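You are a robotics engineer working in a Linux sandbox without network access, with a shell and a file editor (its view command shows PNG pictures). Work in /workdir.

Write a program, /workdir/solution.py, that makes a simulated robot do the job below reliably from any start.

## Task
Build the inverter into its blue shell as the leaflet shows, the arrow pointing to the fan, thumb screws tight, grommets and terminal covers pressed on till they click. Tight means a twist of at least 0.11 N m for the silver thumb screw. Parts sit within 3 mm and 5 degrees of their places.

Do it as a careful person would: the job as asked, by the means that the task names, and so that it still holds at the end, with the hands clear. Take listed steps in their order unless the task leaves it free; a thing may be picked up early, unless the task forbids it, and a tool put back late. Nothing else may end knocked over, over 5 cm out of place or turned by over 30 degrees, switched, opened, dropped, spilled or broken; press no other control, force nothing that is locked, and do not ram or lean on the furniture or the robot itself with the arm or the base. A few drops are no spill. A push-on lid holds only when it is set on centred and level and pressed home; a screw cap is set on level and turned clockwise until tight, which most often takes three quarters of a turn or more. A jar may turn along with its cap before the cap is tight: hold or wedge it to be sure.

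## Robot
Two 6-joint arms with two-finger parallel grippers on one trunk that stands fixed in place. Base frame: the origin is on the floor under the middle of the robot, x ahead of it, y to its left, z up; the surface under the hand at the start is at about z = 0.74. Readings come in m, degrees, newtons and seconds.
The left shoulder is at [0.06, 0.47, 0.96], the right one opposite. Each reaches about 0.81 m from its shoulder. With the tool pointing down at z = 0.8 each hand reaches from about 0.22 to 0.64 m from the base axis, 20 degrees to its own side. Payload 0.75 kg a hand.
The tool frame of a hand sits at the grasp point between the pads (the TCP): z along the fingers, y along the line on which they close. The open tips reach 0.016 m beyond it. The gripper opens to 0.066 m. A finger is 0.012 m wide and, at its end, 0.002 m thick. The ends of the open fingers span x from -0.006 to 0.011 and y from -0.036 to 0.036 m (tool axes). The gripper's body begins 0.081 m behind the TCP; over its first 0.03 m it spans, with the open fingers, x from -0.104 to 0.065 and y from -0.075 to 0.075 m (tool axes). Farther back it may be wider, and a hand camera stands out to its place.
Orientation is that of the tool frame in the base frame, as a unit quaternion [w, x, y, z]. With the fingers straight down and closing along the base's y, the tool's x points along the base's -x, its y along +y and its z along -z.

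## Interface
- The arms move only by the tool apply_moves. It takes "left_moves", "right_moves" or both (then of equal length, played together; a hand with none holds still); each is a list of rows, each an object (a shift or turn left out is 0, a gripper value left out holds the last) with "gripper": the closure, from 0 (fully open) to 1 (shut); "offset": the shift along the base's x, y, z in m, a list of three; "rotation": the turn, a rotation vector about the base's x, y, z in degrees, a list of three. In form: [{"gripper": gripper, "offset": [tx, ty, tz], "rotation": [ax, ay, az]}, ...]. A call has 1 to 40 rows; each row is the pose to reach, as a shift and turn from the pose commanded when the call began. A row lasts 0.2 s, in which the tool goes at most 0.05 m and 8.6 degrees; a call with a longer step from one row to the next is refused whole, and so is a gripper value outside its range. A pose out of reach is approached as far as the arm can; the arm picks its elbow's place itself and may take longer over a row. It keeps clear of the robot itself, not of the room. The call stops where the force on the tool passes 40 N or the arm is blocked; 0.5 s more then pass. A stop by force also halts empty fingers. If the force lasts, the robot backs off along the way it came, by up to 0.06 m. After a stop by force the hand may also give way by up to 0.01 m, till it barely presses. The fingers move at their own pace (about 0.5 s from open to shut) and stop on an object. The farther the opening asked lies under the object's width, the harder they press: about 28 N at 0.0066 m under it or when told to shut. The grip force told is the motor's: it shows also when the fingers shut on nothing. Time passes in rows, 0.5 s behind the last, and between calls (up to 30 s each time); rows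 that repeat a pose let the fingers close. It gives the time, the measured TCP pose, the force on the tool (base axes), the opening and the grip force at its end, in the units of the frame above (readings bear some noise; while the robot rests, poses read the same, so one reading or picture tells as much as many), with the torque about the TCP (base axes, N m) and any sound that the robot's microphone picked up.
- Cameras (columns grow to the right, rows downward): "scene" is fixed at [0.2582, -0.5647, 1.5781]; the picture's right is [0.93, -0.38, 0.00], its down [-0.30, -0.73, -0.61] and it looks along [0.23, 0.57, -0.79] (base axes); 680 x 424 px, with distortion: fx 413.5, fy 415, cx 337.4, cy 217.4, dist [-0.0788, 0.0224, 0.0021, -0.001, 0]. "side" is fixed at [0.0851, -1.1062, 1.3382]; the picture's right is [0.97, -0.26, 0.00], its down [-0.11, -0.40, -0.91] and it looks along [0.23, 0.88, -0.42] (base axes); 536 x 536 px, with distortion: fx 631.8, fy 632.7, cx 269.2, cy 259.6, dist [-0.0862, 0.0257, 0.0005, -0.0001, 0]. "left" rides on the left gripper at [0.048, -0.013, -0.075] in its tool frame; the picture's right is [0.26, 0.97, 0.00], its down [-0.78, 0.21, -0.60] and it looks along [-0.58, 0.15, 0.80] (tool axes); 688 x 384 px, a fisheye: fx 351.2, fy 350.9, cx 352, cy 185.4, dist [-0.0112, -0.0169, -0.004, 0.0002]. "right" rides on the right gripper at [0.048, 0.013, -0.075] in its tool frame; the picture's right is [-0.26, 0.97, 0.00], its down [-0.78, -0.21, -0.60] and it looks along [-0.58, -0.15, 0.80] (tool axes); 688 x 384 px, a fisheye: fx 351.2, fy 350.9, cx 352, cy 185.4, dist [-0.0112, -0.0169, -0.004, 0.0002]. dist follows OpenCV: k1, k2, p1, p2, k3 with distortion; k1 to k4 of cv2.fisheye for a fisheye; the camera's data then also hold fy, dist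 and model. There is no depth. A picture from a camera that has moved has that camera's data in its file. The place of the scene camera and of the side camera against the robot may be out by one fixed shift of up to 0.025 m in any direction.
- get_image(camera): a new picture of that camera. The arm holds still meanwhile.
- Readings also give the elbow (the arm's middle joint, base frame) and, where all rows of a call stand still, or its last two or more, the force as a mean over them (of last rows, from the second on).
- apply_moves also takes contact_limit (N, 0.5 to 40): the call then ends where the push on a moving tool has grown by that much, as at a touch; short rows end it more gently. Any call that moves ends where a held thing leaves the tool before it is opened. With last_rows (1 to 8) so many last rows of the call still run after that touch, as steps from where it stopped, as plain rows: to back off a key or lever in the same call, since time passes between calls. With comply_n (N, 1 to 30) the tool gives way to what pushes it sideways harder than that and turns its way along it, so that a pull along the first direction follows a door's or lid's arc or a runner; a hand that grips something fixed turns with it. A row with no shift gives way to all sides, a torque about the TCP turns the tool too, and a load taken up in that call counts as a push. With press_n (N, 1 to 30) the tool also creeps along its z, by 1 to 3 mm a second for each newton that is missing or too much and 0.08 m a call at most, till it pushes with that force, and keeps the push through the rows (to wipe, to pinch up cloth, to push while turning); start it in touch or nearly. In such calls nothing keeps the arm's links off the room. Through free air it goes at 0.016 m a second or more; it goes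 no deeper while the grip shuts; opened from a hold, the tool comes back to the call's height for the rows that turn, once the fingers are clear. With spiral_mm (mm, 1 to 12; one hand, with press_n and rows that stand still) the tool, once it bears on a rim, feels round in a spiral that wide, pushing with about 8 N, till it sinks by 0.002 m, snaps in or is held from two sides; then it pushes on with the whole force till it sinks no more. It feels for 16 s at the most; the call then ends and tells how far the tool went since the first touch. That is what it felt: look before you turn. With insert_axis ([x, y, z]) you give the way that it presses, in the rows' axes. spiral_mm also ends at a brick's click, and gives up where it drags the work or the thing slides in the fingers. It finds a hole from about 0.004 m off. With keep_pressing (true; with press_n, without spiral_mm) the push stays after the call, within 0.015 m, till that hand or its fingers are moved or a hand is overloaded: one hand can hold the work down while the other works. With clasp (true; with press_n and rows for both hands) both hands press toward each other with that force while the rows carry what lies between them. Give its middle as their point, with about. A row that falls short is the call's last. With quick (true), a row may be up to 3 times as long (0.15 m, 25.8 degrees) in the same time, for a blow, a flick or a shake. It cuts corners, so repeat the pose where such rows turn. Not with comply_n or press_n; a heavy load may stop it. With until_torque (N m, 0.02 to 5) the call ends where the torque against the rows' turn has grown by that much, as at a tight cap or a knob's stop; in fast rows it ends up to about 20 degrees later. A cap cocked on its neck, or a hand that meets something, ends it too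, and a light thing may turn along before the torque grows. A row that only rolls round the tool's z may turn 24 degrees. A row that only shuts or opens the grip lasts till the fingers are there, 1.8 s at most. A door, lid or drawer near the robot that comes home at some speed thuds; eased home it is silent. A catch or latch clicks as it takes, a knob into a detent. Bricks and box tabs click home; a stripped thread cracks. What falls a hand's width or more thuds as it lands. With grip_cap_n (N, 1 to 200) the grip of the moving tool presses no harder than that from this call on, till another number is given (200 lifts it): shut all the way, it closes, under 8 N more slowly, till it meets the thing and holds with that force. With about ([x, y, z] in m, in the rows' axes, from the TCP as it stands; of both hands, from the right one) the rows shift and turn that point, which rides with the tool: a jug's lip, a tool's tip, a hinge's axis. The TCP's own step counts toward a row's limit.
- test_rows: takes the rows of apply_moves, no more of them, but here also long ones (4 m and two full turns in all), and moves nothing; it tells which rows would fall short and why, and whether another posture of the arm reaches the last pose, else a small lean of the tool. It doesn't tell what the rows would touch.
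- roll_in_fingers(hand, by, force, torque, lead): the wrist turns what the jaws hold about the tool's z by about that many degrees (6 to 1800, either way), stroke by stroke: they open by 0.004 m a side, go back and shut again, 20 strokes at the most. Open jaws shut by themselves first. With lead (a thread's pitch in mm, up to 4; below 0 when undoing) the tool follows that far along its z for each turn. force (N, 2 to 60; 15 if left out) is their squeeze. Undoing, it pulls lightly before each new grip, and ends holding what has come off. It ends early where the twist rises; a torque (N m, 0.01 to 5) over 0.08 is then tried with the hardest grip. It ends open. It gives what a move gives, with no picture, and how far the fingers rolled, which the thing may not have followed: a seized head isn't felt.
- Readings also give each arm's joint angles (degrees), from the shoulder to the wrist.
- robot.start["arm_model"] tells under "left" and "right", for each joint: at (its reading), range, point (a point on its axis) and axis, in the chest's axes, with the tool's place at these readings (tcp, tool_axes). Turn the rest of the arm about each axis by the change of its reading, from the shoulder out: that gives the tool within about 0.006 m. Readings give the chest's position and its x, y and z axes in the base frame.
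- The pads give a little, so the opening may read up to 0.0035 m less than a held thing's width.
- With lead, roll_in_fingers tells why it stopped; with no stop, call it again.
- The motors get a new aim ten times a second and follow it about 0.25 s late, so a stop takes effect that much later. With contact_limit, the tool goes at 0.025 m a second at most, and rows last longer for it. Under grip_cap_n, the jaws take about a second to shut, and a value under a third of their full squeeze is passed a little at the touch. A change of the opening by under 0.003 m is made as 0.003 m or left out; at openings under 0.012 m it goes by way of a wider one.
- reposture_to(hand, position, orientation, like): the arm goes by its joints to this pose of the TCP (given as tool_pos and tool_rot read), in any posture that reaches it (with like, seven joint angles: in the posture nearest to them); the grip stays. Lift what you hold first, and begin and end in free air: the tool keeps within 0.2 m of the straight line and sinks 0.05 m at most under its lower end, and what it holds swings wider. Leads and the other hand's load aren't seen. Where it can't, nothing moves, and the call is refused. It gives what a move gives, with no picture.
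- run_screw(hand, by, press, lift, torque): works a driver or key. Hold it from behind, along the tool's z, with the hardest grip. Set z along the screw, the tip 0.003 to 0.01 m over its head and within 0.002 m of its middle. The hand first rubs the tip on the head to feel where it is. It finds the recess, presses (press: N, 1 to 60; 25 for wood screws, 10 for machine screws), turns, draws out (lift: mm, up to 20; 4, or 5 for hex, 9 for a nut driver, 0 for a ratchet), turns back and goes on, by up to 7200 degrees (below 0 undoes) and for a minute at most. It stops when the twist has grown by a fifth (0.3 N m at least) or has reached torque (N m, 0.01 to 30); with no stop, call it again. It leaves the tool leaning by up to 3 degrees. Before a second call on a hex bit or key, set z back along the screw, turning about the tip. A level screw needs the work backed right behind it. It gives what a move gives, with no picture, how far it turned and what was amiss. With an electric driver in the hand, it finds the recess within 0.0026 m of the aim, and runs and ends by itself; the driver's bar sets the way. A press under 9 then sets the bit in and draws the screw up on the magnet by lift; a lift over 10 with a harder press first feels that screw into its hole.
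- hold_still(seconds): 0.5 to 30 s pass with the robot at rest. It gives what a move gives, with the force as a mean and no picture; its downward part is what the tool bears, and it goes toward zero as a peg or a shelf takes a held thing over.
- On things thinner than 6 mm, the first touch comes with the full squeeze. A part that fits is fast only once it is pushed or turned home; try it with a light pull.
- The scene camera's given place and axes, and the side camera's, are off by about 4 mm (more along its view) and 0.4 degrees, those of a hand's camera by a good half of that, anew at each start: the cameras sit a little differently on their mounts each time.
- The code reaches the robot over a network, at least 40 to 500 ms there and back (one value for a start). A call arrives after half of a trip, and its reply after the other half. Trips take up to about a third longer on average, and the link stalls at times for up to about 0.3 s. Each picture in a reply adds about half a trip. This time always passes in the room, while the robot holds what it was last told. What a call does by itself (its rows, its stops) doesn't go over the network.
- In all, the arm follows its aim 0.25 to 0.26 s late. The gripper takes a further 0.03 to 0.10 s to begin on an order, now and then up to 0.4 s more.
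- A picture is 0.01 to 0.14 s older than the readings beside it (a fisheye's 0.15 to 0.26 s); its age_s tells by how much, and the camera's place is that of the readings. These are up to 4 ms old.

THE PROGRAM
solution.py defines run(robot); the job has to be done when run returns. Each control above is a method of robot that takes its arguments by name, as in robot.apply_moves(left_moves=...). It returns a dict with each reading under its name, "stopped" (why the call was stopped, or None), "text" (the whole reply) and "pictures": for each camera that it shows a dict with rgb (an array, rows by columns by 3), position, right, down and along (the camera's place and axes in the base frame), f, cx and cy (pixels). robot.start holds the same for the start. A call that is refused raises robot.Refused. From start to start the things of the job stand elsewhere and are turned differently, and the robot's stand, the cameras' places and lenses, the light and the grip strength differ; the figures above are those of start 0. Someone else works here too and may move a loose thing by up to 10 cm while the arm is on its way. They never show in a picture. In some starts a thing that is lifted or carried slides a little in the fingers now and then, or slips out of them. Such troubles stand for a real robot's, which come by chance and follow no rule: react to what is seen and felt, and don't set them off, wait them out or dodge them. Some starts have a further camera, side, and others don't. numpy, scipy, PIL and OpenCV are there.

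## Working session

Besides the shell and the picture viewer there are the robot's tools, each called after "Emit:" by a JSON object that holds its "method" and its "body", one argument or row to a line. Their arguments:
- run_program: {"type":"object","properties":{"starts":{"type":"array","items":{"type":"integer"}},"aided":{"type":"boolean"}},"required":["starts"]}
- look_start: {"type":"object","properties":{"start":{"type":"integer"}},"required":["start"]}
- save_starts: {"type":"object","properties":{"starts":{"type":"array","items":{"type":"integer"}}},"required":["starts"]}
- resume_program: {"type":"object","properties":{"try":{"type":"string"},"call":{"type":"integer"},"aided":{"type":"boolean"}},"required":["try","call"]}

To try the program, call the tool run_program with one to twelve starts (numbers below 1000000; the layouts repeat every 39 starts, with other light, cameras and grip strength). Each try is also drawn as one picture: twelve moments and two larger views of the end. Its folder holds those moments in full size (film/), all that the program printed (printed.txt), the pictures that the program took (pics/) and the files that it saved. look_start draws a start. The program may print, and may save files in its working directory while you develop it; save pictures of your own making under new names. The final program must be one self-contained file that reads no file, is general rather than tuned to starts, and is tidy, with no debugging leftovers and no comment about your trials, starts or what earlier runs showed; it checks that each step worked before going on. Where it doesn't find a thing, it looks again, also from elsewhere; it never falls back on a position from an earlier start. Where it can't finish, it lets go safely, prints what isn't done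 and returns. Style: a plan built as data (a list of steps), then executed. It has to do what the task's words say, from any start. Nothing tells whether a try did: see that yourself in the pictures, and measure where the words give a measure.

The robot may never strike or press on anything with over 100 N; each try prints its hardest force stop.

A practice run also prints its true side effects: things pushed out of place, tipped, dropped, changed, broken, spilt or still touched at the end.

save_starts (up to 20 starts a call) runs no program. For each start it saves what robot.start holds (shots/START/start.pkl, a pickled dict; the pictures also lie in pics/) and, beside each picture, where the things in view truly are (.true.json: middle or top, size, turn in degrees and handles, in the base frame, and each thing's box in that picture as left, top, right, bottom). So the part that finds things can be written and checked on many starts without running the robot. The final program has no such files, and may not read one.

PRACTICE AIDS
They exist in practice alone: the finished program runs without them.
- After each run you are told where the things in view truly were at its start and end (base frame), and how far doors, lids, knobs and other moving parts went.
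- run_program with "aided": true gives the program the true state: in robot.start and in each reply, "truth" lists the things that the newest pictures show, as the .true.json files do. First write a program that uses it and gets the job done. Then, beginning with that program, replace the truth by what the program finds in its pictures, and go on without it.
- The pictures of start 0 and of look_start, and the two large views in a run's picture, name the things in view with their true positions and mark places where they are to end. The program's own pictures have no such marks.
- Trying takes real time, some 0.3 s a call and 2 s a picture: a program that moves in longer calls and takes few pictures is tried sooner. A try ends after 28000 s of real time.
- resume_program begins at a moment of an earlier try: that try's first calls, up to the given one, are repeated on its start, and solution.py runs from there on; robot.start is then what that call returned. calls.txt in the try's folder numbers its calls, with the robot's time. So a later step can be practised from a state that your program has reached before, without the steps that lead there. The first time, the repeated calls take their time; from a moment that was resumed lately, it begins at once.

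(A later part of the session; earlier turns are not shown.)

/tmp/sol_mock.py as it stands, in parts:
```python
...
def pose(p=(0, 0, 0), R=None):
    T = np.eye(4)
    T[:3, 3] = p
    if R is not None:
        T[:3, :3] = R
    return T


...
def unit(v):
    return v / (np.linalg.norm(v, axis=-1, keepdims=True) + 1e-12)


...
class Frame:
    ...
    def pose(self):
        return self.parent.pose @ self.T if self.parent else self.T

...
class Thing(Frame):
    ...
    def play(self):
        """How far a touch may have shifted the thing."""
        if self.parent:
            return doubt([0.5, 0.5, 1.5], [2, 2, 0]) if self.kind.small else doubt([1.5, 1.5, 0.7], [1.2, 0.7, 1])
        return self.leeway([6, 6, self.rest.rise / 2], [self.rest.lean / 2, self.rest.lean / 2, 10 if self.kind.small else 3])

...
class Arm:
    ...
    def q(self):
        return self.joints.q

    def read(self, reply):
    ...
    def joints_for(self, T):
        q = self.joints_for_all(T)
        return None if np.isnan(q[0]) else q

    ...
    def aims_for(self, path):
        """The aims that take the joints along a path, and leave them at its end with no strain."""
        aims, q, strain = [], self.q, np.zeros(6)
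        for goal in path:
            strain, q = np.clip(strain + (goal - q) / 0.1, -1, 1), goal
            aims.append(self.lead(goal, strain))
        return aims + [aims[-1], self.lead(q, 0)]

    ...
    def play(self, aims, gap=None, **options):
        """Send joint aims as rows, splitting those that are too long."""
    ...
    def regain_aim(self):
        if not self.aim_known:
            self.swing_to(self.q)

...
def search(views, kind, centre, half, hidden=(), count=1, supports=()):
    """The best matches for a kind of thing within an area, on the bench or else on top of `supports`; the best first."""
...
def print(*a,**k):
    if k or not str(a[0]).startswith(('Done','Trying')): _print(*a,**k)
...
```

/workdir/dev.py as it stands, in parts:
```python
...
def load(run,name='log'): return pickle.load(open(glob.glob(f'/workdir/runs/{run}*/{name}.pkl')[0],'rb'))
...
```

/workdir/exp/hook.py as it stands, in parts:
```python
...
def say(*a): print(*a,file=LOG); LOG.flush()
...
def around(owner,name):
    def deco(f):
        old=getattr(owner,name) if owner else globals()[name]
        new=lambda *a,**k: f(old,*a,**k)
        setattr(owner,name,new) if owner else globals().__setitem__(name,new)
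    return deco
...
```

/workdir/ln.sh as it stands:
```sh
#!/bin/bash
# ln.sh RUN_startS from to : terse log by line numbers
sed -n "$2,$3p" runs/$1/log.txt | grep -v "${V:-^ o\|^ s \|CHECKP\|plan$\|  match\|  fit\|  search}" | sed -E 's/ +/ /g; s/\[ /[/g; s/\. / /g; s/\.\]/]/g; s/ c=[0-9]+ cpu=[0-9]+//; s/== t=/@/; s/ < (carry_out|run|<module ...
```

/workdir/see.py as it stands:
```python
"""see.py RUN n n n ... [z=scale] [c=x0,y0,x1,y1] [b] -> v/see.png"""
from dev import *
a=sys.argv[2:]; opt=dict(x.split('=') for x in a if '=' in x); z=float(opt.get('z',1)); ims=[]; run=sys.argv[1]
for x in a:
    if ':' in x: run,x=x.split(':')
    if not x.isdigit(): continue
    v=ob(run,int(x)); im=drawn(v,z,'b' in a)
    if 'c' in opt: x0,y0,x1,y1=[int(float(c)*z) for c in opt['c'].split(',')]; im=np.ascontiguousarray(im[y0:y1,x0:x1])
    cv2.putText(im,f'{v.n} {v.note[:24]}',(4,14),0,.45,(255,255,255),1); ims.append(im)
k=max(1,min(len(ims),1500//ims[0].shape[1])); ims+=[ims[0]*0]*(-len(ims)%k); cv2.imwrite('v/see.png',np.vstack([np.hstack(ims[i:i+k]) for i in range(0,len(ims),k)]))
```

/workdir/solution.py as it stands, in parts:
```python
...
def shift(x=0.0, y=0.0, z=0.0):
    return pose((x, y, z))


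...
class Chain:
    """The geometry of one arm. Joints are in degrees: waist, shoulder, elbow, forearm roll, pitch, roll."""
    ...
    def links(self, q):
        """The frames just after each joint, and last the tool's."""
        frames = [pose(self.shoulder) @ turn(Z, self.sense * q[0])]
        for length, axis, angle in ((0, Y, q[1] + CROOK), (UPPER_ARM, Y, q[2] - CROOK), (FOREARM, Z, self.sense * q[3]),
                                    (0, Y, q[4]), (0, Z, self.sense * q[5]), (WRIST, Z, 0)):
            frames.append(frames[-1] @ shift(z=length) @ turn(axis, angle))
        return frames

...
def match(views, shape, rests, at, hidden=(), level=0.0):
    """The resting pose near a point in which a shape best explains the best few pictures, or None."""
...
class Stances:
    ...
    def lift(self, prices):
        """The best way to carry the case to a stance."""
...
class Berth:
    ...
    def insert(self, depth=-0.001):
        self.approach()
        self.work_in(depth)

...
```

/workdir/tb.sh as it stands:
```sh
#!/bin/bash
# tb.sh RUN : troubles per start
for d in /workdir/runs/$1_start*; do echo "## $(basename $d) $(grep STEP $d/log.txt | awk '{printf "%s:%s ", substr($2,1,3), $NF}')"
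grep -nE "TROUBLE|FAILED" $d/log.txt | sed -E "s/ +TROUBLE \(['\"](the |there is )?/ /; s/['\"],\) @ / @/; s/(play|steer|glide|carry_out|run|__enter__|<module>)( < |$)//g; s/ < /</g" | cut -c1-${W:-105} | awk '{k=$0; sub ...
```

```bash
cd /workdir && cp -r src old/src_ctx13 && W=125 ./tb.sh 044 | grep -v "wind<tighten" | sed 's/: the force on the tool.*//; s/<_run_code.*module_as_main//; s/<_run_code//'
```

```text
## 044_start43 gro:820 lin:895 cir:1074 
176: grommet is not where it was @sight<close_in<pick<shift_part<fetch<
312: fingers did not shut on the lower shell as they should @close_in<pick<shift_part<stand_case< +321 +330
338: lower shell is not where it was @sight<close_in<pick<shift_part<stand_case<
352: lower shell lies otherwise than it seemed @close_in<pick<shift_part<stand_case<
354: case is not where it was @locate_case
370: fingers did not shut on the lower shell as they should @close_in<pick<shift_part<stand_case<
371:FAILED circuit board enough
## 044_start49 gro:1104 lin:1202 cir:1431 the:1479 fan:1662 out:1879 upp:2137 thu:3346 red:3433 bla:3540 
108: left hand was stopped in row 5 (left hand)
211: grommet is not where it was @sight<close_in<pick<shift_part<set_aside<stand_case
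279: right hand was stopped in row 6 (right hand): the arm was blocked; the commanded pose is now the measured one @go<travel
281: right hand was stopped in row 4 (right hand)
305: right hand was stopped in row 6 (right hand)
307: right hand was stopped in row 6 (right hand): the arm was blocked; the commanded pose is now the measured one @go<travel +331
333: right hand was stopped in row 4 (right hand)
357: right hand was stopped in row 7 (right hand)
359: right hand was stopped in row 6 (right hand): the arm was blocked; the commanded pose is now the measured one @go<travel
363: something is in the way of the lower shell @enter<work_in<insert<put_down<put_back<clear_away
405: right hand was stopped in row 6 (right hand)
407: right hand was stopped in row 6 (right hand): the arm was blocked; the commanded pose is now the measured one @go<travel
408:FAILED grommet enough
485: left hand was stopped in row 4 (left hand)
487: left hand was stopped in row 6 (left hand): the arm was blocked; the commanded pose is now the measured one @go<travel<a
511: left hand was stopped in row 4 (left hand)
577: fingers did not shut on the fan end as they should @close_in<pick<fetch<
586: fan end is not where it was @sight<close_in<pick<fetch<
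634: left hand was stopped in row 3 (left hand): the held thing left the tool; the commanded pose is now the measured one @sl
836: right hand was stopped in row 13 (right hand): the torque grew by the amount asked; the commanded pose is now the measur
900: right hand was stopped in row 11 (right hand): the torque grew by the amount asked; the commanded pose is now the measur
1001: left hand was stopped in row 12 (left hand): the torque grew by the amount asked; the commanded pose is now the measure
1013: thumb screw is not where it was @sight<close_in<pick<shift_part<fetch<
1105: left hand was stopped in row 11 (left hand): the torque grew by the amount asked; the commanded pose is now the measure
## 044_start54 gro:1318 lin:1843 cir:2366 
168: right hand was stopped in row 4 (right hand)
198: grommet is not where it was @sight<poke<press_home<
261: case is not where it was @approach<push_on
289: grommet does not go in @work_in<insert<put_down<put_back<clear_away<
387: left hand was stopped in row 26 (left hand): the held thing left the tool; the commanded pose is now the measured one @g
413: no place to look from @look_at<inspect<find<seek<find_lost<
520: no way to bring the grommet @fetch
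529: fingers did not shut on the lower shell as they should @close_in<pick<shift_part<stand_case< +538
539:FAILED grommet enough
552: left hand was stopped in row 5 (left hand): the held thing left the tool; the commanded pose is now the measured one @go
641: no place to look from @look_at<inspect<find<seek<find_lost< +745
772: liner is not where it was @sight<close_in<pick<fetch<
1038: lower shell is not where it was @sight<close_in<pick<shift_part<stand_case<
1054: fingers did not shut on the lower shell as they should @close_in<pick<shift_part<stand_case<
1061: lower shell is not where it was @sight<close_in<pick<shift_part<stand_case<
1077: fingers did not shut on the lower shell as they should @close_in<pick<shift_part<stand_case< +1086
1093: lower shell is not where it was @sight<close_in<pick<shift_part<stand_case<
1094:FAILED circuit board enough
## 044_start56 gro:1198 lin:1404 cir:1503 the:1540 fan:1642 out:1733 upp:1939 thu:3013 red:3408 bla:3826 
108: left hand was stopped in row 5 (left hand)
110: left hand was stopped in row 6 (left hand): the arm was blocked; the commanded pose is now the measured one @go<travel<a
128: grommet is not where it was @sight<close_in<pick<fetch<
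194: left hand was stopped in row 5 (left hand)
405: right hand was stopped in row 5 (right hand)
407: right hand was stopped in row 6 (right hand): the arm was blocked; the commanded pose is now the measured one @go<travel
431: right hand was stopped in row 5 (right hand)
443: grommet is not where it was @sight<close_in<pick<shift_part<fetch<
534: fingers did not shut on the thumb screw as they should @close_in<pick<shift_part<set_aside<stand_case<
542: thumb screw lies otherwise than it seemed @close_in<pick<shift_part<set_aside<stand_case<
610: left hand was stopped in row 5 (left hand)
867: right hand was stopped in row 11 (right hand): the torque grew by the amount asked; the commanded pose is now the measur
954: left hand was stopped in row 12 (left hand): the torque grew by the amount asked; the commanded pose is now the measured
1011: fingers did not shut on the thumb screw @take_head<tighten +1022
1023: a place is out of the right arm's reach @reach<line<draw_back<tighten<
1046: fingers did not shut on the thumb screw @take_head<tighten
1063: right hand was stopped in row 13 (right hand): the torque grew by the amount asked; the commanded pose is now the measu
1074: right hand was stopped in row 2 (right hand): the torque grew by the amount asked; the commanded pose is now the measur
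1086: no way to bring the thumb screw @fetch +1104 +1121
1122:FAILED thumb screw enough
1136: left hand cannot hold the case @steadied<push_on +1168 +1200 +1232 +1264 +1296
1297:FAILED red cover enough
1327: left hand cannot hold the case @steadied<push_on +1352
1395: right hand cannot hold the case @steadied<push_on +1427 +1459
1491: left hand cannot hold the case @steadied<push_on
1492:FAILED black cover enough
## 044_start60 gro:683 lin:738 cir:830 the:886 fan:955 out:1429 upp:1771 thu:3031 red:3115 bla:3210 
437: outlet end is not where it was @sight<close_in<pick<fetch< +454
486: a place is out of the right arm's reach @reach<line<sink<work_in<insert<slide_in<
570: outlet end is not where it was @sight<close_in<pick<fetch<
618: fingers did not shut on the outlet end as they should @close_in<pick<fetch<
626: outlet end is not where it was @sight<close_in<pick<fetch<
627:FAILED outlet end enough
668: upper shell lies otherwise than it seemed @close_in<pick<fetch<
825: right hand was stopped in row 11 (right hand): the torque grew by the amount asked; the commanded pose is now the measur
912: left hand was stopped in row 12 (left hand): the torque grew by the amount asked; the commanded pose is now the measured +999
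1032: no way to bring the thumb screw @fetch
1146: right hand was stopped in row 15 (right hand): the torque grew by the amount asked; the commanded pose is now the measu
## 044_start62 gro:1127 lin:1198 cir:1293 the:1606 fan:1676 out:1750 upp:1832 thu:3539 red:3753 bla:3853 
131: grommet is not where it was @sight<close_in<pick<fetch<
363: right hand was stopped in row 7 (right hand)
423: no way to bring the thermal pad @fetch +439 +455 +489 +505 +522
523:FAILED thermal pad enough
664: right hand was stopped in row 13 (right hand): the torque grew by the amount asked; the commanded pose is now the measur
673: fingers did not shut on the thumb screw @take_head<tighten
682: right hand was stopped in row 3 (right hand): the torque grew by the amount asked; the commanded pose is now the measure
750: right hand was stopped in row 11 (right hand): the torque grew by the amount asked; the commanded pose is now the measur
817: left hand was stopped in row 12 (left hand): the torque grew by the amount asked; the commanded pose is now the measured
874: hole for the thumb screw is not to be seen @aim<work_in<stand_screw<
924: thumb screw is not in its hole @tighten
937: no place to look from @look_at<inspect<find<seek<find_lost<
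974: thumb screw is nowhere to be seen @find_lost
988: no place to look from @look_at<inspect<find<seek<find_lost< +992 +998 +1001
1031: thumb screw is nowhere to be seen @find_lost
1044: no place to look from @look_at<inspect<find<seek<find_lost< +1047
1084: thumb screw is nowhere to be seen @find_lost
1085:FAILED thumb screw enough
## 044_start66 gro:885 lin:931 cir:1014 the:1073 fan:1129 out:1238 upp:1576 thu:2644 red:2724 bla:2816 
558: upper shell's holes are off the posts @true_lid
661: right hand was stopped in row 13 (right hand): the torque grew by the amount asked; the commanded pose is now the measur
725: right hand was stopped in row 12 (right hand): the torque grew by the amount asked; the commanded pose is now the measur
812: left hand was stopped in row 12 (left hand): the torque grew by the amount asked; the commanded pose is now the measured +922
## 044_start68 gro:1087 lin:1135 cir:1310 the:1588 fan:2453 out:2874 upp:3170 thu:4189 
262: grommet does not go in @work_in<push_on
541: fingers did not shut on the thermal pad as they should @close_in<pick<fetch<
550: thermal pad lies otherwise than it seemed @close_in<pick<fetch<
574: thermal pad does not sit right @check_fit
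584: fingers did not shut on the thermal pad as they should @close_in<pick<fetch< +594
625: fan end is not where it was @sight<close_in<pick<fetch<
718: fan end is nowhere to be seen @find_lost +815 +918 +1027 +1126
1127:FAILED fan end enough
1247: outlet end is not where it was @sight<close_in<pick<fetch<
1408: left hand was stopped in row 4 (left hand)
1410: left hand was stopped in row 6 (left hand): the arm was blocked; the commanded pose is now the measured one @go<travel<
1435: left hand was stopped in row 4 (left hand)
1533: left hand was stopped in row 13 (left hand): the torque grew by the amount asked; the commanded pose is now the measure
1599: left hand was stopped in row 11 (left hand): the torque grew by the amount asked; the commanded pose is now the measure
1676: left hand was stopped in row 12 (left hand): the torque grew by the amount asked; the commanded pose is now the measure +1763
## 044_start70 gro:754 lin:992 cir:1699 the:1744 fan:1798 out:1904 upp:2043 thu:3288 red:3379 bla:3477 
303: liner is not to be seen in its place @confirm<check_liner
342: no way to bring the liner @fetch
349: lower shell is not where it was @sight<close_in<pick<shift_part<stand_case<
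365: fingers did not shut on the lower shell as they should @close_in<pick<shift_part<stand_case<
373: lower shell lies otherwise than it seemed @close_in<pick<shift_part<stand_case<
375: case is not where it was @locate_case
389: lower shell is not where it was @sight<close_in<pick<shift_part<stand_case<
390:FAILED liner enough
449: circuit board does not go in @work_in<insert<set_in
461: case is not where it was @locate_case
480: left hand was stopped in row 8 (left hand): the held thing left the tool; the commanded pose is now the measured one @pi
582: circuit board does not go in @work_in<insert<set_in
594: case is not where it was @locate_case
830: right hand was stopped in row 12 (right hand): the torque grew by the amount asked; the commanded pose is now the measur
894: right hand was stopped in row 13 (right hand): the torque grew by the amount asked; the commanded pose is now the measur
981: left hand was stopped in row 14 (left hand): the torque grew by the amount asked; the commanded pose is now the measured
1023: thumb screw meets nothing where it should @touch_down<stand_screw
1140: left hand was stopped in row 12 (left hand): the torque grew by the amount asked; the commanded pose is now the measure
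## 044_start73 gro:1405 lin:1458 cir:1509 the:1568 fan:1624 out:1812 upp:2036 thu:3015 red:3625 bla:4489 
203: a place is out of the left arm's reach @reach<line<sink<work_in<push_on<
259: right hand was stopped in row 4 (right hand)
261: right hand was stopped in row 6 (right hand)
265: something is in the way of the lower shell @enter<work_in<insert<put_down<put_back<clear_away
283: grommet is not where it was @sight<close_in<pick<shift_part<set_aside<stand_case
408: no way to bring the grommet @fetch
422: left hand was stopped in row 4 (left hand)
465: grommet does not go in @work_in<insert<put_down<shift_part<fetch<
632: left hand was stopped in row 13 (left hand): the held thing left the tool; the commanded pose is now the measured one @s
686: upper shell is not where it was @sight<close_in<pick<fetch<
828: left hand was stopped in row 12 (left hand): the torque grew by the amount asked; the commanded pose is now the measured
892: right hand was stopped in row 12 (right hand): the torque grew by the amount asked; the commanded pose is now the measur +958
1035: left hand was stopped in row 12 (left hand): the torque grew by the amount asked; the commanded pose is now the measure
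1068: right hand was stopped in row 4 (right hand): the held thing left the tool; the commanded pose is now the measured one 
1070: a place is out of the right arm's reach @reach<line<back_out<push_on<
1094: right hand cannot hold the case @steadied<push_on +1119
1151: left hand cannot hold the case @steadied<push_on
1196: right hand was stopped in row 3 (right hand)
1205: red cover is not where it was @sight<poke<press_home<
1265: right hand was stopped in row 3 (right hand)
1274: red cover is not where it was @sight<poke<press_home<
1275:FAILED red cover enough
1310: no place to look from @look_at<inspect<find<seek<find_lost<
1367: black cover is not where it was @sight<poke<press_home<
1374: no place to look from @look_at<inspect<find<seek<find_lost< +1396 +1425
1429: black cover is nowhere to be seen @find_lost
1436: no place to look from @look_at<inspect<find<seek<find_lost< +1450 +1479
1483: black cover is nowhere to be seen @find_lost
1490: no place to look from @look_at<inspect<find<seek<find_lost< +1504 +1533
1537: black cover is nowhere to be seen @find_lost
1544: no place to look from @look_at<inspect<find<seek<find_lost< +1558 +1587
1591: black cover is nowhere to be seen @find_lost
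1598: no place to look from @look_at<inspect<find<seek<find_lost< +1612 +1641
1645: black cover is nowhere to be seen @find_lost
1646:FAILED black cover enough
## 044_start75 gro:675 lin:903 cir:956 the:996 fan:1126 out:1297 upp:1528 thu:2568 red:3041 bla:3143 
293: liner is not to be seen in its place @confirm<check_liner
309: no way to bring the liner @fetch
333: liner is not where it was @sight<close_in<pick<fetch<
349: no way to bring the liner @fetch
373: liner is not where it was @sight<close_in<pick<fetch<
395: no way to bring the liner @fetch
396:FAILED liner enough
458: fan end has left the fingers @check_load<pick<fetch<
674: left hand was stopped in row 13 (left hand): the torque grew by the amount asked; the commanded pose is now the measured
738: right hand was stopped in row 13 (right hand): the torque grew by the amount asked; the commanded pose is now the measur
825: left hand was stopped in row 12 (left hand): the torque grew by the amount asked; the commanded pose is now the measured +901
934: right hand was stopped in row 3 (right hand)
944: right hand was stopped in row 3 (right hand)
947: right hand was stopped in row 12 (right hand): the held thing left the tool; the commanded pose is now the measured one 
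1017: right hand was stopped in row 3 (right hand)
1026: red cover is not where it was @sight<poke<press_home<
## 044_start76 gro:617 lin:662 cir:757 the:864 fan:930 out:1108 upp:1706 thu:2731 red:2831 bla:2925 
468: no way to bring the upper shell @fetch +508
588: left hand has no free way @route<go<travel<approach<insert<set_in<
721: left hand was stopped in row 11 (left hand): the torque grew by the amount asked; the commanded pose is now the measured
785: left hand was stopped in row 14 (left hand): the torque grew by the amount asked; the commanded pose is now the measured
872: left hand was stopped in row 13 (left hand): the torque grew by the amount asked; the commanded pose is now the measured +959
```

```bash
cd /workdir && sed -i 's/^grep -nE "TROUBLE|FAILED" $d\/log.txt |/grep -nE "TROUBLE|FAILED" $d\/log.txt | grep -v "torque grew\\|no place to look" | sed -E "s\/: the force on the tool.*one\/ F\/; s\/; the commanded pose is now the measured one\/\/; s\/ < _run_code.*\/\/" |/' tb.sh; W=200 ./ln.sh 044_start49 98 112; W=200 ./ln.sh 044_start49 268 284;  W=200 ./ln.sh 044_start49 476 490; W=200 ./ln.sh 044_start68 1398 1412; W=200 ./ln.sh 044_start73 250 266
```

```text
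@165 take low[597 57 770] y-174 t0 left tilt -30 w 3 q [41.4 62.9 46.3 -28.6 51.6 61.3]
 shut 3.4 [0.6 0.4 -0.1 0.3 0.4 0.7] low[597 57 770] y-174 t0 true[599 58 769] y-174 t0
 inhand 3.4 [-1.4 -1.5 -2.4 -3.5 1.5 0.3]
@197 bring low to bench [560 80 740] q [31.4 56.5 59 14.7 37.7 -22.4]
 !! 199.2 stopped in row 5 (left hand)
 TROUBLE ('the left hand was stopped in row 5 (left hand)',) @ play < steer < go < travel < approach < insert < put_down < shift_part
 entered 0.0 [2.4 0.4 0.3 -0.2 -0.3 0 ] F [0.1 1.2 -4.2] gap 2.7
 result scr0 True [-0.7 0.2 0.5 0.6 -1.2 0 ] true[410 -99 755] y-42 t0
@720 take low[507 16 770] y92 t0 right tilt 30 w 3 q [42.6 57.6 57.8 32.9 47 115 ]
 shut 3.4 [-0.2 -0.1 -0.4 -0.9 0.1 0.6] low[507 16 770] y92 t0 true[508 17 769] y92 t0
 inhand 3.4 [0 1.4 -2.8 3.6 -0.8 0.7]
@752 bring low to bench [560 -80 740] q [46.4 61.4 49.9 -22.5 47.1 -134 ]
 !! 754.7 stopped in row 6 (right hand): the arm was blocked
 TROUBLE ('the right hand was stopped in row 6 (right hand): the arm was blocked',) @ play < steer < go < travel < approach < insert < put_down < shift_part
 !! 757.5 stopped in row 4 (right hand)
 TROUBLE ('the right hand was stopped in row 4 (right hand)',) @ play < steer < go < travel < approach < insert < put_down < shift_part
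@758 put back low [0 1.4 -2.8 3.6 -0.8 0.7]
@758 bring low to bench [525 0 740] q [41.5 56.2 60.6 29.9 42.8 115.8]
@1244 take low[551 99 770] y60 t0 left tilt -15 w 3 q [42.8 61.2 45.9 -16.3 75.6 107.8]
 shut 3.4 [0.9 0.9 0.4 0 -0.3 0.1] low[551 99 770] y60 t0 true[553 100 769] y60 t0
 inhand 3.4 [1.3 1.4 -3.3 4.3 -0.4 0.2]
@1263 bring low to bench [550 100 740] q [35.4 51.7 65.4 -7.6 47.9 40 ]
 !! 1265.8 stopped in row 4 (left hand)
 TROUBLE ('the left hand was stopped in row 4 (left hand)',) @ play < steer < go < travel < approach < insert < put_down < shift_part
 !! 1268.9 stopped in row 6 (left hand): the arm was blocked
 TROUBLE ('the left hand was stopped in row 6 (left hand): the arm was blocked',) @ play < steer < go < travel < approach < insert < put_down < shift_part
@1269 put back low [1.3 1.4 -3.3 4.3 -0.4 0.2]
@1269 bring low to bench [575 100 740] q [38 56.1 56.4 -15.1 57.7 75.3]
 result up True [-0.1 0.5 0.3 -0.1 0 0.1] true[345 -154 761] y-91 t0
@2988 take up[349 -150 761] y90 t0 left tilt 30 w 41.6 q [61.1 64.9 38.8 19 49.9 143.2]
 shut 41.8 [-2.2 -0.3 0.1 -0.1 -0.7 -0.4] up[350 -150 761] y90 t0 true[345 -154 761] y-91 t0
 inhand 41.8 [-2.1 0.2 1.1 0.4 0.1 0.4]
@3015 bring up to seat [473.4 105.5 770 ] q [32.2 39 84.1 36.8 45.2 99.5]
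 !! 3017.2 stopped in row 4 (left hand)
 TROUBLE ('the left hand was stopped in row 4 (left hand)',) @ play < steer < go < travel < approach < insert < set_in
 !! 3019.7 stopped in row 6 (left hand): the arm was blocked
 TROUBLE ('the left hand was stopped in row 6 (left hand): the arm was blocked',) @ play < steer < go < travel < approach < insert < set_in
@3020 put back up [-2.1 0.2 1.1 0.4 0.1 0.4]
@3020 bring up to bench [650 175 740] q [21.1 59.4 49.9 25.4 48.3 128.1]
@632 take low[506 66 770] y-122 t0 right tilt -30 w 3 q [45.6 62.5 47.4 6.5 42 -17.7]
 shut 3.1 [0 0.1 0.9 -0.2 -0.4 -0.2] low[506 66 770] y-122 t0 true[502 66 769] y-122 t0
 inhand 3.1 [-0.9 1.1 -2.1 2.6 1.5 -0.4]
@660 bring low to bench [560 -40 740] q [46.8 51.6 69.1 -32.3 41 66.2]
 !! 662.4 stopped in row 4 (right hand)
 TROUBLE ('the right hand was stopped in row 4 (right hand)',) @ play < steer < go < travel < approach < insert < put_down < shift_part
 !! 665.0 stopped in row 6 (right hand)
 TROUBLE ('the right hand was stopped in row 6 (right hand)',) @ play < steer < go < travel < approach < insert < put_down < shift_part
@665 put back low [-0.9 1.1 -2.1 2.6 1.5 -0.4]
@665 bring low to bench [525 25 740] q [46.7 54 64.1 -12.4 34.6 23.2]
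 TROUBLE ('something is in the way of the lower shell',) @ enter < work_in < insert < put_down < put_back < clear_away
@673 bring low to bench [505.7 66.1 740.3] q [45.4 65.9 38.7 5.8 51.6 -16.1]
```

```bash
cd /workdir && ls runs/044_start49 | grep -v "^o\|^ck" ; grep -n " 75[0-9]\.\| 76[0-9]\." runs/044_start49/calls.txt | cut -c1-330 | head; head -c 600 runs/044_start49/calls.txt
```

```text
calls.txt
film
film.png
log.txt
nudges.txt
pics
printed.txt
solution.py
steers.txt
340:340 751.6 s apply_moves
341:341 752.0 s get_image
342:342 754.7 s apply_moves
343:343 755.8 s reposture_to
344:344 757.5 s apply_moves
345:345 758.6 s reposture_to
346:346 761.1 s apply_moves
347:347 761.5 s get_image
348:348 764.8 s apply_moves
349:349 765.1 s get_image
1 1.9 s reposture_to
2 3.8 s reposture_to
3 6.3 s apply_moves
4 6.7 s get_image
5 10.0 s apply_moves
6 10.4 s get_image
7 13.6 s apply_moves
8 14.0 s get_image
9 18.5 s apply_moves
10 18.9 s get_image
11 22.2 s apply_moves
12 22.5 s get_image
13 25.9 s apply_moves
14 26.2 s get_image
15 29.9 s apply_moves
16 30.2 s get_image
17 33.5 s apply_moves
18 33.9 s get_image
19 37.0 s apply_moves
20 37.3 s get_image
21 42.0 s apply_moves
22 44.5 s apply_moves
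23 44.9 s get_image
24 48.2 s apply_moves
25 48.6 s get_image
26 51.9 s apply_moves
27 52.2 s get_image
28 56.1 s apply_moves
29 56.5 s get_image
```

```bash
cd /workdir && cat > /tmp/stops.py <<'E'
import re,glob
import numpy as np
def vec(s): return np.array([float(x) for x in s.split()])
rows={}
for f in sorted(glob.glob('runs/0[34]*/log.txt')):
    L=open(f).read().split('\n'); q=None
    for i,l in enumerate(L):
        m=re.search(r' take (\w+?)\d?\[.* (left|right) tilt (-?\d+) .* q \[(.*?)\]',l)
        if m: name,q=m[1],vec(m[4])
        m=re.search(r'bring (\w+?)\d? to \w+ \[(.*?)\] q \[(.*?)\]',l)
        if m and q is not None:
            st=[re.search(r'row (\d+)',k)[1]+('b' if 'blocked' in k else 'f') for k in L[i+1:i+5] if k.startswith('   !!') and 'stopped in row' in k and 'left the tool' not in k]
            rows.setdefault(name,[]).append((q,vec(m[3]),st)); q=None
for name,R in rows.items():
    print(name,len(R),'stopped',sum(bool(r[2]) for r in R))
    R=[r for r in R if r[2] or (name in('low','up','board') and r[0][1]>52)]
    print('   ',' '.join(f"{q[1]:.0f}/{q[2]:.0f}/{q[4]:.0f}{'*'+''.join(st) if st else ''}" for q,g,st in sorted(R,key=lambda r:r[0][1])))
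E
python /tmp/stops.py
```

```text
gro 166 stopped 0
    
liner 33 stopped 0
    
low 63 stopped 19
    52/64/63 52/64/53 53/62/52 54/62/63 54/62/80 54/60/62 54/61/55 54/60/56 54/60/55 55/59/58 55/58/68 55/58/69 55/58/69 55/58/70 56/56/68 56/57/60 56/56/55*6b 57/59/47 58/58/47*6b4f 58/57/47*6f6b 58/58/47 58/58/47*6b4f 58/52/69 58/52/57*7f 58/52/80 58/50/70*13f 58/55/48*6f6b 58/51/61*4f 58/55/49*5f6b 59/52/66 59/52/78 59/55/49*7f6b 59/55/69*4f 59/51/65*4f 60/55/66 60/48/72*5f 60/52/50*5f 60/52/53*5f 61/51/41*5f6b 61/46/76*4f6b 62/47/42*4f6f 63/46/52*5f 63/42/74
scr 258 stopped 0
    
up 48 stopped 2
    52/53/63 53/51/74 53/52/65 55/49/67 58/53/50 58/52/51 60/50/49*4f 65/39/50*4f6b
fan 29 stopped 0
    
out 30 stopped 0
    
board 27 stopped 0
    56/56/49
pad 32 stopped 0
    
red 58 stopped 0
    
blk 49 stopped 0
    
```

```bash
cd /workdir && W=200 V=xxx ./ln.sh 044_start56 92 112 | grep -v "^ o\| s n"; cat build.py; cat > exp/heavy.py <<'E'
@around(Berth,'approach')
def _(old,self):
    arm=self.arm; q0=arm.q.copy(); T0=arm.tool.pose; say('q0',q0,'F',arm.force)
    inward=unit((arm.chain.shoulder-T0[:3,3])*(1,1,0))
    def go(q,n):
        arm.regain_aim(); a=arm.q.copy()
        try: arm.play(arm.aims_for(list(np.linspace(a,q,n+1)[1:]))); r='ok'
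        except Stopped as e: r='STOP '+str(e)[25:75]
        return r
    goals={f'k{k}':arm.joints_for(pose(0.07*(Z+k*inward))@T0) for k in (0.8,0.4,0)}
    goals['sh']=q0+(0,-7,0,0,0,0)
    for name,q in goals.items():
        if q is None: continue
        for n in (3,6,12,24):
            r=go(q,n); say(name,(q-q0)[1:3],n,r,'miss',(arm.q-q)[1:3],'F',arm.force)
            r2=go(q0,n if r=='ok' else 12); say('     back',r2,'miss',(arm.q-q0)[1:3],'F',arm.force)
    raise SystemError('end')
E
cat exp/hook.py exp/heavy.py > /tmp/h2.py; python build.py /tmp/h2.py
```

```text
 match thumb screw 0.94
 fit [0.52] []
 -> scr3[703 -241 747] y11 t90 true[710 -232 747] y108 t90
@135 surveyed low[590 50 769] y119 t0 up[423 -309 761] y98 t0 liner[572 290 758] y89 t0 board[420 297 765] y-8 t0 fan[613 -204 771] y180 t3 out[613 -276 770] y1 t2 rack[613 -243 748] y179 t0 stand[607
CHECKPOINT 65 134.9
@135 plan
@135 take low[590 50 769] y119 t0 left tilt -30 w 3 q [39.1 60.8 50.8 14.5 41.1 -30.8]
 shut 3.4 [-0.6 -0.4 -0.9 -0.7 -0.1 -0.2] low[590 50 769] y119 t0 true[595 55 769] y119 t0
 inhand 3.4 [-0.2 1.5 -3.2 4.4 1.4 -0.9]
@168 bring low to bench [560 80 740] q [45.7 57.5 57.3 -20.6 39.4 28.1]
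 !! 169.8 stopped in row 5 (left hand)
 TROUBLE ('the left hand was stopped in row 5 (left hand)',) @ play < steer < go < travel < approach < insert < put_down < shift_part
 !! 172.2 stopped in row 6 (left hand): the arm was blocked
 TROUBLE ('the left hand was stopped in row 6 (left hand): the arm was blocked',) @ play < steer < go < travel < approach < insert < put_down < shift_part
@172 put back low [-0.2 1.5 -3.2 4.4 1.4 -0.9]
@172 bring low to bench [575 50 740] q [36.3 58.3 55.6 25.1 47.6 -67.9]
import sys,glob
"""build.py [extra files]: concatenates src/*.py (all, or those before the letter given as -x) and extras into solution.py"""
args=sys.argv[1:]; upto='z'
if args and args[0].startswith('-'): upto=args.pop(0)[1]
s=''.join(open(f).read() for f in sorted(glob.glob('/workdir/src/*.py')) if f.split('/')[-1][0]<=upto)
for a in args: s+='\n\n'+open(a).read()
if args: s='import os; os.environ["OMP_NUM_THREADS"]=os.environ["OPENBLAS_NUM_THREADS"]="1"\n'+s
open('/workdir/solution.py','w').write(s); compile(s,'solution.py','exec'); print(len(s.splitlines()),'lines')
3253 lines
```

Emit:
{"method": "resume_program", "body": {
  "try": "runs/044_start56",
  "call": 65,
  "aided": true
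}}

```text
start 56: the program ran to its end; ended at 275 s after 57 calls; force stops 10, the hardest at 40 N; side effects: cs lower is still touched; picture: runs/045_start56/film.png
truly, at the start (base frame, m): blue lower shell middle [0.595, 0.055, 0.769], turned 119.0 degrees; pale green insulating liner middle [0.575, 0.295, 0.758], turned -90.0 degrees; tested circuit board middle [0.423, 0.301, 0.764], turned 82.0 degrees; pink thermal pad middle [0.665, 0.295, 0.758], turned -95.0 degrees; blue finned upper shell middle [0.43, -0.304, 0.761], turned -81.0 degrees; black fan end middle [0.62, -0.199, 0.771], turned 180.0 degrees; black outlet end middle [0.62, -0.27, 0.77], turned 0.0 degrees; black rubber grommet middle [0.439, -0.103, 0.747], turned -92.0 degrees; silver thumb screw middle [0.441, 0.036, 0.747], turned -123.0 degrees; black rubber grommet middle [0.434, -0.043, 0.747], turned 62.0 degrees; silver thumb screw middle [0.383, -0.019, 0.747], turned 151.0 degrees; black rubber grommet middle [0.537, -0.271, 0.749], turned -15.0 degrees; silver thumb screw middle [0.498, -0.107, 0.747], turned 176.0 degrees; black rubber grommet middle [0.374, 0.094, 0.749], turned -154.0 degrees; silver thumb screw middle [0.71, -0.232, 0.747], turned 108.0 degrees; black terminal cover middle [0.685, -0.409, 0.749], turned 29.0 degrees
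truly, at the end (base frame, m): blue lower shell middle [0.588, 0.061, 0.771], turned 120.0 degrees; pale green insulating liner middle [0.576, 0.302, 0.758], turned -95.0 degrees; tested circuit board middle [0.423, 0.301, 0.764], turned 82.0 degrees; pink thermal pad middle [0.665, 0.295, 0.758], turned -95.0 degrees; blue finned upper shell middle [0.43, -0.304, 0.761], turned -81.0 degrees; black fan end middle [0.62, -0.199, 0.771], turned 180.0 degrees; black outlet end middle [0.62, -0.27, 0.77], turned 0.0 degrees; black rubber grommet middle [0.439, -0.103, 0.747], turned -92.0 degrees; silver thumb screw middle [0.441, 0.036, 0.747], turned -123.0 degrees; black rubber grommet middle [0.434, -0.043, 0.747], turned 62.0 degrees; silver thumb screw middle [0.383, -0.019, 0.747], turned 151.0 degrees; black rubber grommet middle [0.537, -0.271, 0.749], turned -15.0 degrees; silver thumb screw middle [0.498, -0.107, 0.747], turned 176.0 degrees; black rubber grommet middle [0.374, 0.094, 0.749], turned -154.0 degrees; silver thumb screw middle [0.71, -0.232, 0.747], turned 108.0 degrees; black terminal cover middle [0.685, -0.409, 0.749], turned 29.0 degrees
~~~~~~~~~~~^^
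  File "solution.py", line 2423, in insert
    self.approach()
    ~~~~~~~~~~~~~^^
  File "solution.py", line 3066, in <lambda>
    new=lambda *a,**k: f(old,*a,**k)
                       ~^^^^^^^^^^^^
  File "solution.py", line 3253, in _
    raise SystemError('end')
SystemError: end
```

```bash
cd /workdir && grep -v "TROUBLE\|^   !!\|^ o\|^ s \|File\|^    [a-z~^]" runs/045_start56/log.txt | cut -c1-150 | sed 's/  */ /g' | head -50
```

```text
resumed /workdir/runs/044_start56/ck0065.pkl
CHECKPOINT 65 0
== t=0 c=65 cpu=2 plan
== t=0 c=65 cpu=8 take low[590. 50. 769.] y119 t0 left tilt -30 w 3 q [ 39.1 60.8 50.8 14.5 41.1 -30.8]
 shut 3.2 [ 0.4 -0.3 0.6 -0.6 0.1 0.2] low[590. 50. 770.] y119 t0 true[595. 55. 769.] y119.0 t0
 inhand 3.0 [-1.3 1.1 -3.2 3. 1.2 -0.4]
q0 [ 39.2 59.4 51.6 12.8 43.5 -28.6] F [ 12.4 -10.3 -6.8]
k0.8 [-18.9 22.7] 3 STOP in row 4 (left hand): the force on the tool passe miss [10.6 -6.7] F [-11.7 8.7 0.3]
 back ok miss [ 0.4 -0.5] F [-12.1 9.7 -1.1]
k0.8 [-18.9 22.7] 6 STOP in row 6 (left hand): the force on the tool passe miss [11. -8.] F [-10. 8.7 0.6]
 back ok miss [ 0.5 -0.4] F [-1.4 0.6 -2. ]
k0.8 [-18.9 22.7] 12 ok miss [1.5 0. ] F [ 5. -4.2 -5.7]
 back ok miss [0.2 0.1] F [-2.4 1. -1.2]
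k0.8 [-18.9 22.7] 24 ok miss [1.5 0. ] F [ 8.5 -7.1 -5.6]
 back ok miss [ 0.5 -0.5] F [-3.7 4.7 -1.1]
k0.4 [-13.1 11.7] 3 STOP in row 4 (left hand): the force on the tool passe miss [ 8.3 -3.2] F [-10.5 9.7 1.3]
 back ok miss [ 0.3 -0.1] F [-3.1 1.5 -0.5]
k0.4 [-13.1 11.7] 6 STOP in row 6 (left hand): the force on the tool passe miss [ 9. -4.4] F [-12.1 9.4 0.7]
 back ok miss [ 0.8 -0.9] F [ 9.4 -7.7 -0.9]
k0.4 [-13.1 11.7] 12 STOP in row 10 (left hand): the force on the tool pass miss [ 8.9 -4.3] F [-10.4 8.5 0. ]
 back ok miss [ 0.6 -0.4] F [ 9.6 -7.3 -0.3]
k0.4 [-13.1 11.7] 24 STOP in row 18 (left hand): the force on the tool pass miss [ 8.9 -4.1] F [-7.1 5.7 0. ]
 back ok miss [ 0.6 -0.5] F [ 8.5 -6.4 1.9]
k0 [-6. -2.1] 3 STOP in row 5 (left hand): the arm was blocked; the co miss [ 6.3 -1.4] F [ 7.9 -4.8 -2.4]
 back ok miss [0.3 0.1] F [ 6.1 -3.8 -1.7]
k0 [-6. -2.1] 6 STOP in row 8 (left hand): the arm was blocked; the co miss [5.7 0.2] F [ 7.1 -4.8 -1.2]
 back ok miss [ 0.6 -0.6] F [-5. 2.6 -0.7]
k0 [-6. -2.1] 12 STOP in row 13 (left hand): the arm was blocked; the c miss [ 6.1 -0.2] F [ 4. -3. -1.1]
 back ok miss [0.1 0.3] F [-10.3 7.9 -1.7]
k0 [-6. -2.1] 24 STOP in row 24 (left hand): the arm was blocked; the c miss [ 5.6 -0.3] F [ 1.6 -0.5 -0.8]
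 back ok miss [ 0.4 -0.1] F [-4.9 2.7 2. ]
sh [-7. 0.] 3 STOP in row 4 (left hand): the force on the tool passe miss [6.7 0.9] F [-10.4 8.6 -1.4]
 back ok miss [ 0.6 -0.5] F [-2.6 2.7 -2.2]
sh [-7. 0.] 6 STOP in row 6 (left hand): the force on the tool passe miss [ 7.4 -0.1] F [ 9.2 -7.2 -1.2]
 back ok miss [ 0.3 -0.2] F [-1.2 1.6 -1.6]
sh [-7. 0.] 12 STOP in row 9 (left hand): the force on the tool passe miss [7.2 0.4] F [ 9.2 -7.3 2.4]
 back ok miss [ 0.2 -0.1] F [ 5.8 -5.8 -2. ]
sh [-7. 0.] 24 STOP in row 18 (left hand): the force on the tool pass miss [7. 0.4] F [ 7.5 -5.7 -2.3]
 back ok miss [ 0.3 -0.6] F [ 1.7 -2.5 -3.8]
Traceback (most recent call last):
SystemError: end

== t=275 c=122 cpu=11 end rss 170
```

```bash
cd /workdir && python build.py >/dev/null && cat > /tmp/lift.py <<'E'
import re,glob,pickle,sys,os
import numpy as np
sys.path.insert(0,'/workdir')
from solution import *
def vec(s): return np.array([float(x) for x in s.split()])
rows={}
for f in sorted(glob.glob('runs/0[34]*/log.txt')):
    L=open(f).read().split('\n'); q=None; D=os.path.dirname(f); last=None
    for i,l in enumerate(L):
        m=re.search(r' take (\w+?)\d?\[.* (left|right) tilt (-?\d+) .* q \[(.*?)\]',l)
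        if m: name,side,q=m[1],m[2],vec(m[4])
        m=re.match(r' o(\d+) ',l)
        if m: prev,last=last,int(m[1])
        if l.startswith('  inhand') and q is not None:
            try: a,b=(pickle.load(open(f'{D}/o{k:03d}.pkl','rb')) for k in (prev,last))
            except Exception: continue
            k=b['load']; ch=Chain(side)
            want=a['tool']@shift(z=.015); rise=(b['tool']-want)[2,3]*1e3-(28 if name not in('gro','scr','red','blk') else 14-20*a['tool'][2,2])
            _,s,e,w,_,_,t=(np.hypot(*(T[:2,3]-ch.shoulder[:2])) for T in ch.links(q))
            M=4.85*(e-s)+3.2*(w-e)+1.2*(t-w)
            st=any(k.startswith('   !!') and 'stopped in row' in k and 'left the tool' not in k for k in L[i+1:i+4])
            rows.setdefault(name,[]).append((M,t,q[1],q[2],rise,st,side))
pickle.dump(rows,open('/tmp/lift.pkl','wb'))
for name,R in rows.items():
    R=sorted(R); print(name,len(R),'median',np.median([r[4] for r in R]).round(1))
    print('   ',' '.join(f"{r[0]:.2f}/{r[2]:.0f}:{r[4]:.0f}{'*'*r[5]}" for r in R[-(45 if name=='low' else 10):]))
E
python /tmp/lift.py
```

```text
gro 166 median 2.1
    2.41/60:-4 2.42/61:-7 2.42/63:-4 2.44/65:3 2.44/62:-3 2.44/62:-3 2.45/62:1 2.45/63:-2 2.46/66:-2 2.47/64:2
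liner 33 median 1.7
    1.93/40:2 2.00/43:1 2.01/43:2 2.01/43:5 2.01/43:2 2.01/43:3 2.01/43:5 2.02/43:-0 2.02/43:-2 2.02/43:-1
low 64 median -10.0
    2.22/51:-14 2.23/54:-10 2.23/52:-11 2.24/54:-7 2.24/55:-7 2.24/55:-7 2.24/55:-6 2.24/55:-9 2.25/58:-5 2.26/53:-8 2.26/59:-4 2.26/56:-12 2.26/54:-9 2.26/54:-8 2.27/51:-14 2.27/52:-13 2.27/55:-8 2.28/54:-11 2.28/59:-12* 2.29/56:-10 2.30/58:-4 2.31/58:-8* 2.31/60:-14 2.31/59:-7 2.32/56:-15* 2.32/60:-6* 2.33/61:-14* 2.33/57:-0 2.33/59:-11* 2.34/58:-11* 2.34/58:-16 2.34/58:-18* 2.34/58:-20* 2.34/58:-17* 2.35/58:-20* 2.36/58:-21* 2.36/58:-16* 2.36/63:-10 2.37/59:-19* 2.37/60:-13* 2.38/60:-17* 2.42/61:-19* 2.42/61:-14* 2.43/63:-18* 2.44/62:-16*
scr 258 median 2.2
    2.39/62:1 2.40/65:3 2.40/63:2 2.42/61:-2 2.42/61:5 2.42/62:1 2.42/66:-4 2.43/64:-0 2.46/64:-2 2.46/65:1
up 48 median -1.6
    2.10/44:-1 2.28/53:-8 2.30/52:-3 2.30/52:-2 2.31/53:4 2.33/55:-15 2.37/58:-7 2.38/58:-5 2.41/60:-11* 2.49/65:-25*
fan 30 median 0.3
    2.13/47:4 2.16/47:-0 2.19/49:-5 2.23/50:-3 2.23/55:-1 2.26/54:1 2.31/57:-0 2.34/56:2 2.35/56:-4 2.35/60:11
out 29 median 0.7
    2.24/54:-1 2.25/60:-3 2.25/61:5 2.26/62:6 2.26/62:0 2.29/54:1 2.31/55:-6 2.31/57:-3 2.32/55:1 2.38/64:-1
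board 27 median -0.7
    1.40/28:-1 1.44/25:-1 1.47/23:-2 1.51/31:-1 1.52/25:-2 1.54/28:1 1.58/29:-1 1.58/30:-2 1.64/31:-2 2.35/56:-5
pad 32 median 1.9
    2.12/48:-0 2.12/48:2 2.17/49:2 2.22/52:2 2.24/50:2 2.25/51:0 2.25/54:3 2.26/56:2 2.26/57:3 2.28/56:-2
red 58 median 1.7
    2.27/56:0 2.28/59:10 2.29/59:4 2.31/60:7 2.31/56:-7 2.32/60:4 2.33/57:-2 2.35/60:10 2.35/66:6 2.37/61:5
blk 49 median 1.5
    2.35/67:15 2.35/60:-2 2.37/61:-0 2.37/60:4 2.37/60:-1 2.39/56:-2 2.39/61:3 2.39/61:5 2.40/61:7 2.49/68:-4
```

```bash
cd /workdir && W=170 ./ln.sh 044_start43 225 325
```

```text
 press 25 4/5:5.6 9/10:5.3 10/10:4.8 15/15:3.6 4/4:3.7 -3/7:4.0 False
@620 poke gro1
 !! 648.3 heard: snap
 press 60 5/11:4.2 8/10:3.8 15/17:3.3 18/18:3.0 18/21:2.4 21/23:1.7 22/22:0.9 10/11:1.1 -1/5:2.2 True
 result gro1 True [-0.1 0.4 0 -0.6 0 0 ] TO[-0.1 1.2 1.8] y2 t5
 located low[458 142 770] y89 t0 -> low[458 142 770] y89 t0 true[459 141 769] y89 t0
@661 take gro2[627 121 749] y0 t0 left tilt -30 w 15 q [31.2 59.2 54.8 0.4 35.7 4.2]
 shut 12.9 [0.2 -1.1 0.8 -0.4 -0.5 -0.3] gro2[627 121 749] y60 t0 true[628 119 749] y99 t0
 inhand 12.9 [0.2 -1.1 -0.5 -0.5 0.5 0 ]
@694 bring gro2 to bench [575 250 752.7] q [12.2 51.6 70.5 37.5 55.8 -96 ]
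 entered 0.0 [-1.2 -0.2 -0.5 0.2 0.6 0.2] F [-5.8 1.3 -0.4] gap 12.9
 sunk True [-1.1 -0.3 -0.6 0.4 0.6 0.2] F [-5.8 1.3 -0.4] gap 12.9
 result gro2 True [-1.1 -0.2 -0.9 0.2 -0.2 0 ] true[575 249 749] y43 t0
@713 take gro2[574 250 748] y0 t0 left tilt 0 w 15 q [22.3 54.9 58 1.7 66.8 129.3]
 shut 13.2 [0.5 0.6 1.2 -0.1 0.1 -0.2] gro2[574 251 749] y-165 t0 true[575 249 749] y43 t0
 inhand 13.2 [0 -0.8 -1.5 1 -0.2 0 ]
@736 bring gro2 to seat [396.5 72.7 753.2] q [49 47.2 73.1 2.7 59.8 -129.9]
 touch [-0.1 0.3 0.5] gro2[396 80 766] y-90 t0 true[399 71 787] y117 t3
 entered 0.0084 [0 0.5 7.4 -0.2 0.2 0.5] F [4 -5.1 0 ] gap 13.7
 sunk True [-0.1 0.3 5.5 0.2 0 -0.1] F [-1.4 0.1 -3 ] gap 13.7
 press 25 5/7:5.2 10/12:4.7 14/14:4.2 16/22:2.5 9/12:2.6 -3/10:3.5 False
@790 poke gro2
 !! 810.5 heard: snap
 press 60 8/12:2.7 11/16:2.4 16/16:1.9 18/20:1.6 20/21:1.0 6/8:0.9 -1/8:1.3 True
 result gro2 True [-0.3 -0.3 0.1 0.3 -0.4 0 ] TO[0.9 -0.2 1.8] y28 t4
STEP grommet 820
@820 take liner[525 395 760] y90 t1 left tilt 0 w 0.8 q [7.4 43.1 79.5 2.5 56.5 98.8]
 shut 0.0 [-0.6 -1.1 -0.6 -0.4 0.2 0 ] liner[525 395 760] y-90 t1 true[525 395 758] y-90 t0
 inhand 0.0 [0.4 0 -0.7 1 0.3 -0.3]
@844 bring liner to seat [457.4 142.8 743.4] q [40.2 44.8 78.5 5.6 60.2 -50.2]
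 entered 0.008 [1.6 2.2 4.2 0.8 -0.2 -0.4] F [0.9 -0.3 -2.1] gap 0.0
 rub 1 from -1.9 [1.9 1.2 -8 0.3 -0.4 -0.3] F [1.6 -0.8 2.5] gap 0.0
 result liner True [-1.2 0.7 4.8 6 1.3 0.6] TO[-0.1 3 0.5] y0 t6
STEP liner 895
@895 take low[437 149 770] y88 t0 left tilt 15 w 3 q [47.9 44.1 80.7 -9.1 66.1 -37 ]
 TROUBLE ('the fingers did not shut on the lower shell as they should',) @ close_in < pick < shift_part < stand_case
 located low[437 139 770] y89 t0 -> low[435 149 770] y88 t0 true[439 146 776] y89 t6
@920 take low[435 149 770] y88 t0 left tilt 0 w 3 q [42.8 36.6 93.6 2.4 49.2 132.2]
 TROUBLE ('the fingers did not shut on the lower shell as they should',) @ close_in < pick < shift_part < stand_case
 located low[436 149 770] y88 t0 -> low[436 149 770] y88 t0 true[439 146 776] y89 t6
```

```bash
cd /workdir && W=200 V="CHECKP" ./ln.sh 044_start43 286 312
```

```text
 o98 l liner:0.90/1.5 board:0.47/1.4 pad:0.88/0.8 | stand:0.04(23)
 o99 l liner:0.79/0.8 board:0.34/0.6 pad:0.60/0.5 | stand:0.12(17)
 s n=1 left=1.05 [-0.6 -1 -0.6 -0.4 0.2 0 ]
 shut 0.0 [-0.6 -1.1 -0.6 -0.4 0.2 0 ] liner[525 395 760] y-90 t1 true[525 395 758] y-90 t0
 o100 l liner:0.93/1.3 board:0.44/0.7 stand:1.00/0.8 pad:0.48/0.6 | 
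 inhand 0.0 [0.4 0 -0.7 1 0.3 -0.3]
@844 bring liner to seat [457.4 142.8 743.4] q [40.2 44.8 78.5 5.6 60.2 -50.2]
 o101 l liner:0.80/0.1 low:0.95/0.2 strip:0.83/0.4 | 
 o102 l liner:0.88/0.1 low:0.98/0.5 strip:0.86/0.3 gro0:0.79/0.8 | 
 s n=5 left=1.26 [-0.8 -0.9 4 0.2 0.3 -0.3]
 o103 l liner:0.91/0.0 low:0.97/0.2 strip:0.97/0.3 gro0:0.87/0.1 | 
 s n=2 left=0.92 [-0.2 -0.8 3.2 0.1 0.3 -0.4]
 entered 0.008 [1.6 2.2 4.2 0.8 -0.2 -0.4] F [0.9 -0.3 -2.1] gap 0.0
 rub 1 from -1.9 [1.9 1.2 -8 0.3 -0.4 -0.3] F [1.6 -0.8 2.5] gap 0.0
 o104 l strip:0.59/0.3 rack:0.89/0.4 scr0:0.61/0.4 scr2:0.64/0.4 | liner:0.04(348) low:0.18(477) gro0:0.00(75) gro1:0.00(55) gro2:0.11(100) gro3:0.00(88)
 o105 l strip:0.58/0.2 scr0:0.61/0.2 scr2:0.56/0.2 | liner:0.05(347) low:0.09(480) rack:0.11(19) gro0:0.00(74) gro1:0.00(55) gro2:0.09(100) gro3:0.00(88)
 o106 l low:0.42/21.0 strip:0.59/0.6 board:0.60/0.8 blk:1.00/0.4 scr2:0.69/0.4 gro3:0.82/22.4 | liner:0.00(355) gro0:0.37(94) gro1:0.03(77) gro2:0.02(86)
 o107 l liner:0.56/5.2 strip:0.72/0.3 | low:0.36(481) gro2:0.01(84) gro3:0.38(26)
 result liner True [-1.2 0.7 4.8 6 1.3 0.6] TO[-0.1 3 0.5] y0 t6
STEP liner 895
@895 plan
@895 take low[437 149 770] y88 t0 left tilt 15 w 3 q [47.9 44.1 80.7 -9.1 66.1 -37 ]
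 o108 l low:0.48/9.9 strip:0.68/0.7 scr0:0.54/1.5 | gro0:0.06(71)
 o109 l low:0.55/0.6 strip:0.64/0.5 | gro0:0.00(60)
 s n=0 left=10.87 [0.1 -1.2 8.7 -0.6 0.4 -0.2]
 TROUBLE ('the fingers did not shut on the lower shell as they should',) @ close_in < pick < shift_part < stand_case
```

```bash
cd /workdir && python see.py 044_start43 103 104 106 107 z=1.0 2>&1 | tail -3
```

```text
(no output)
```

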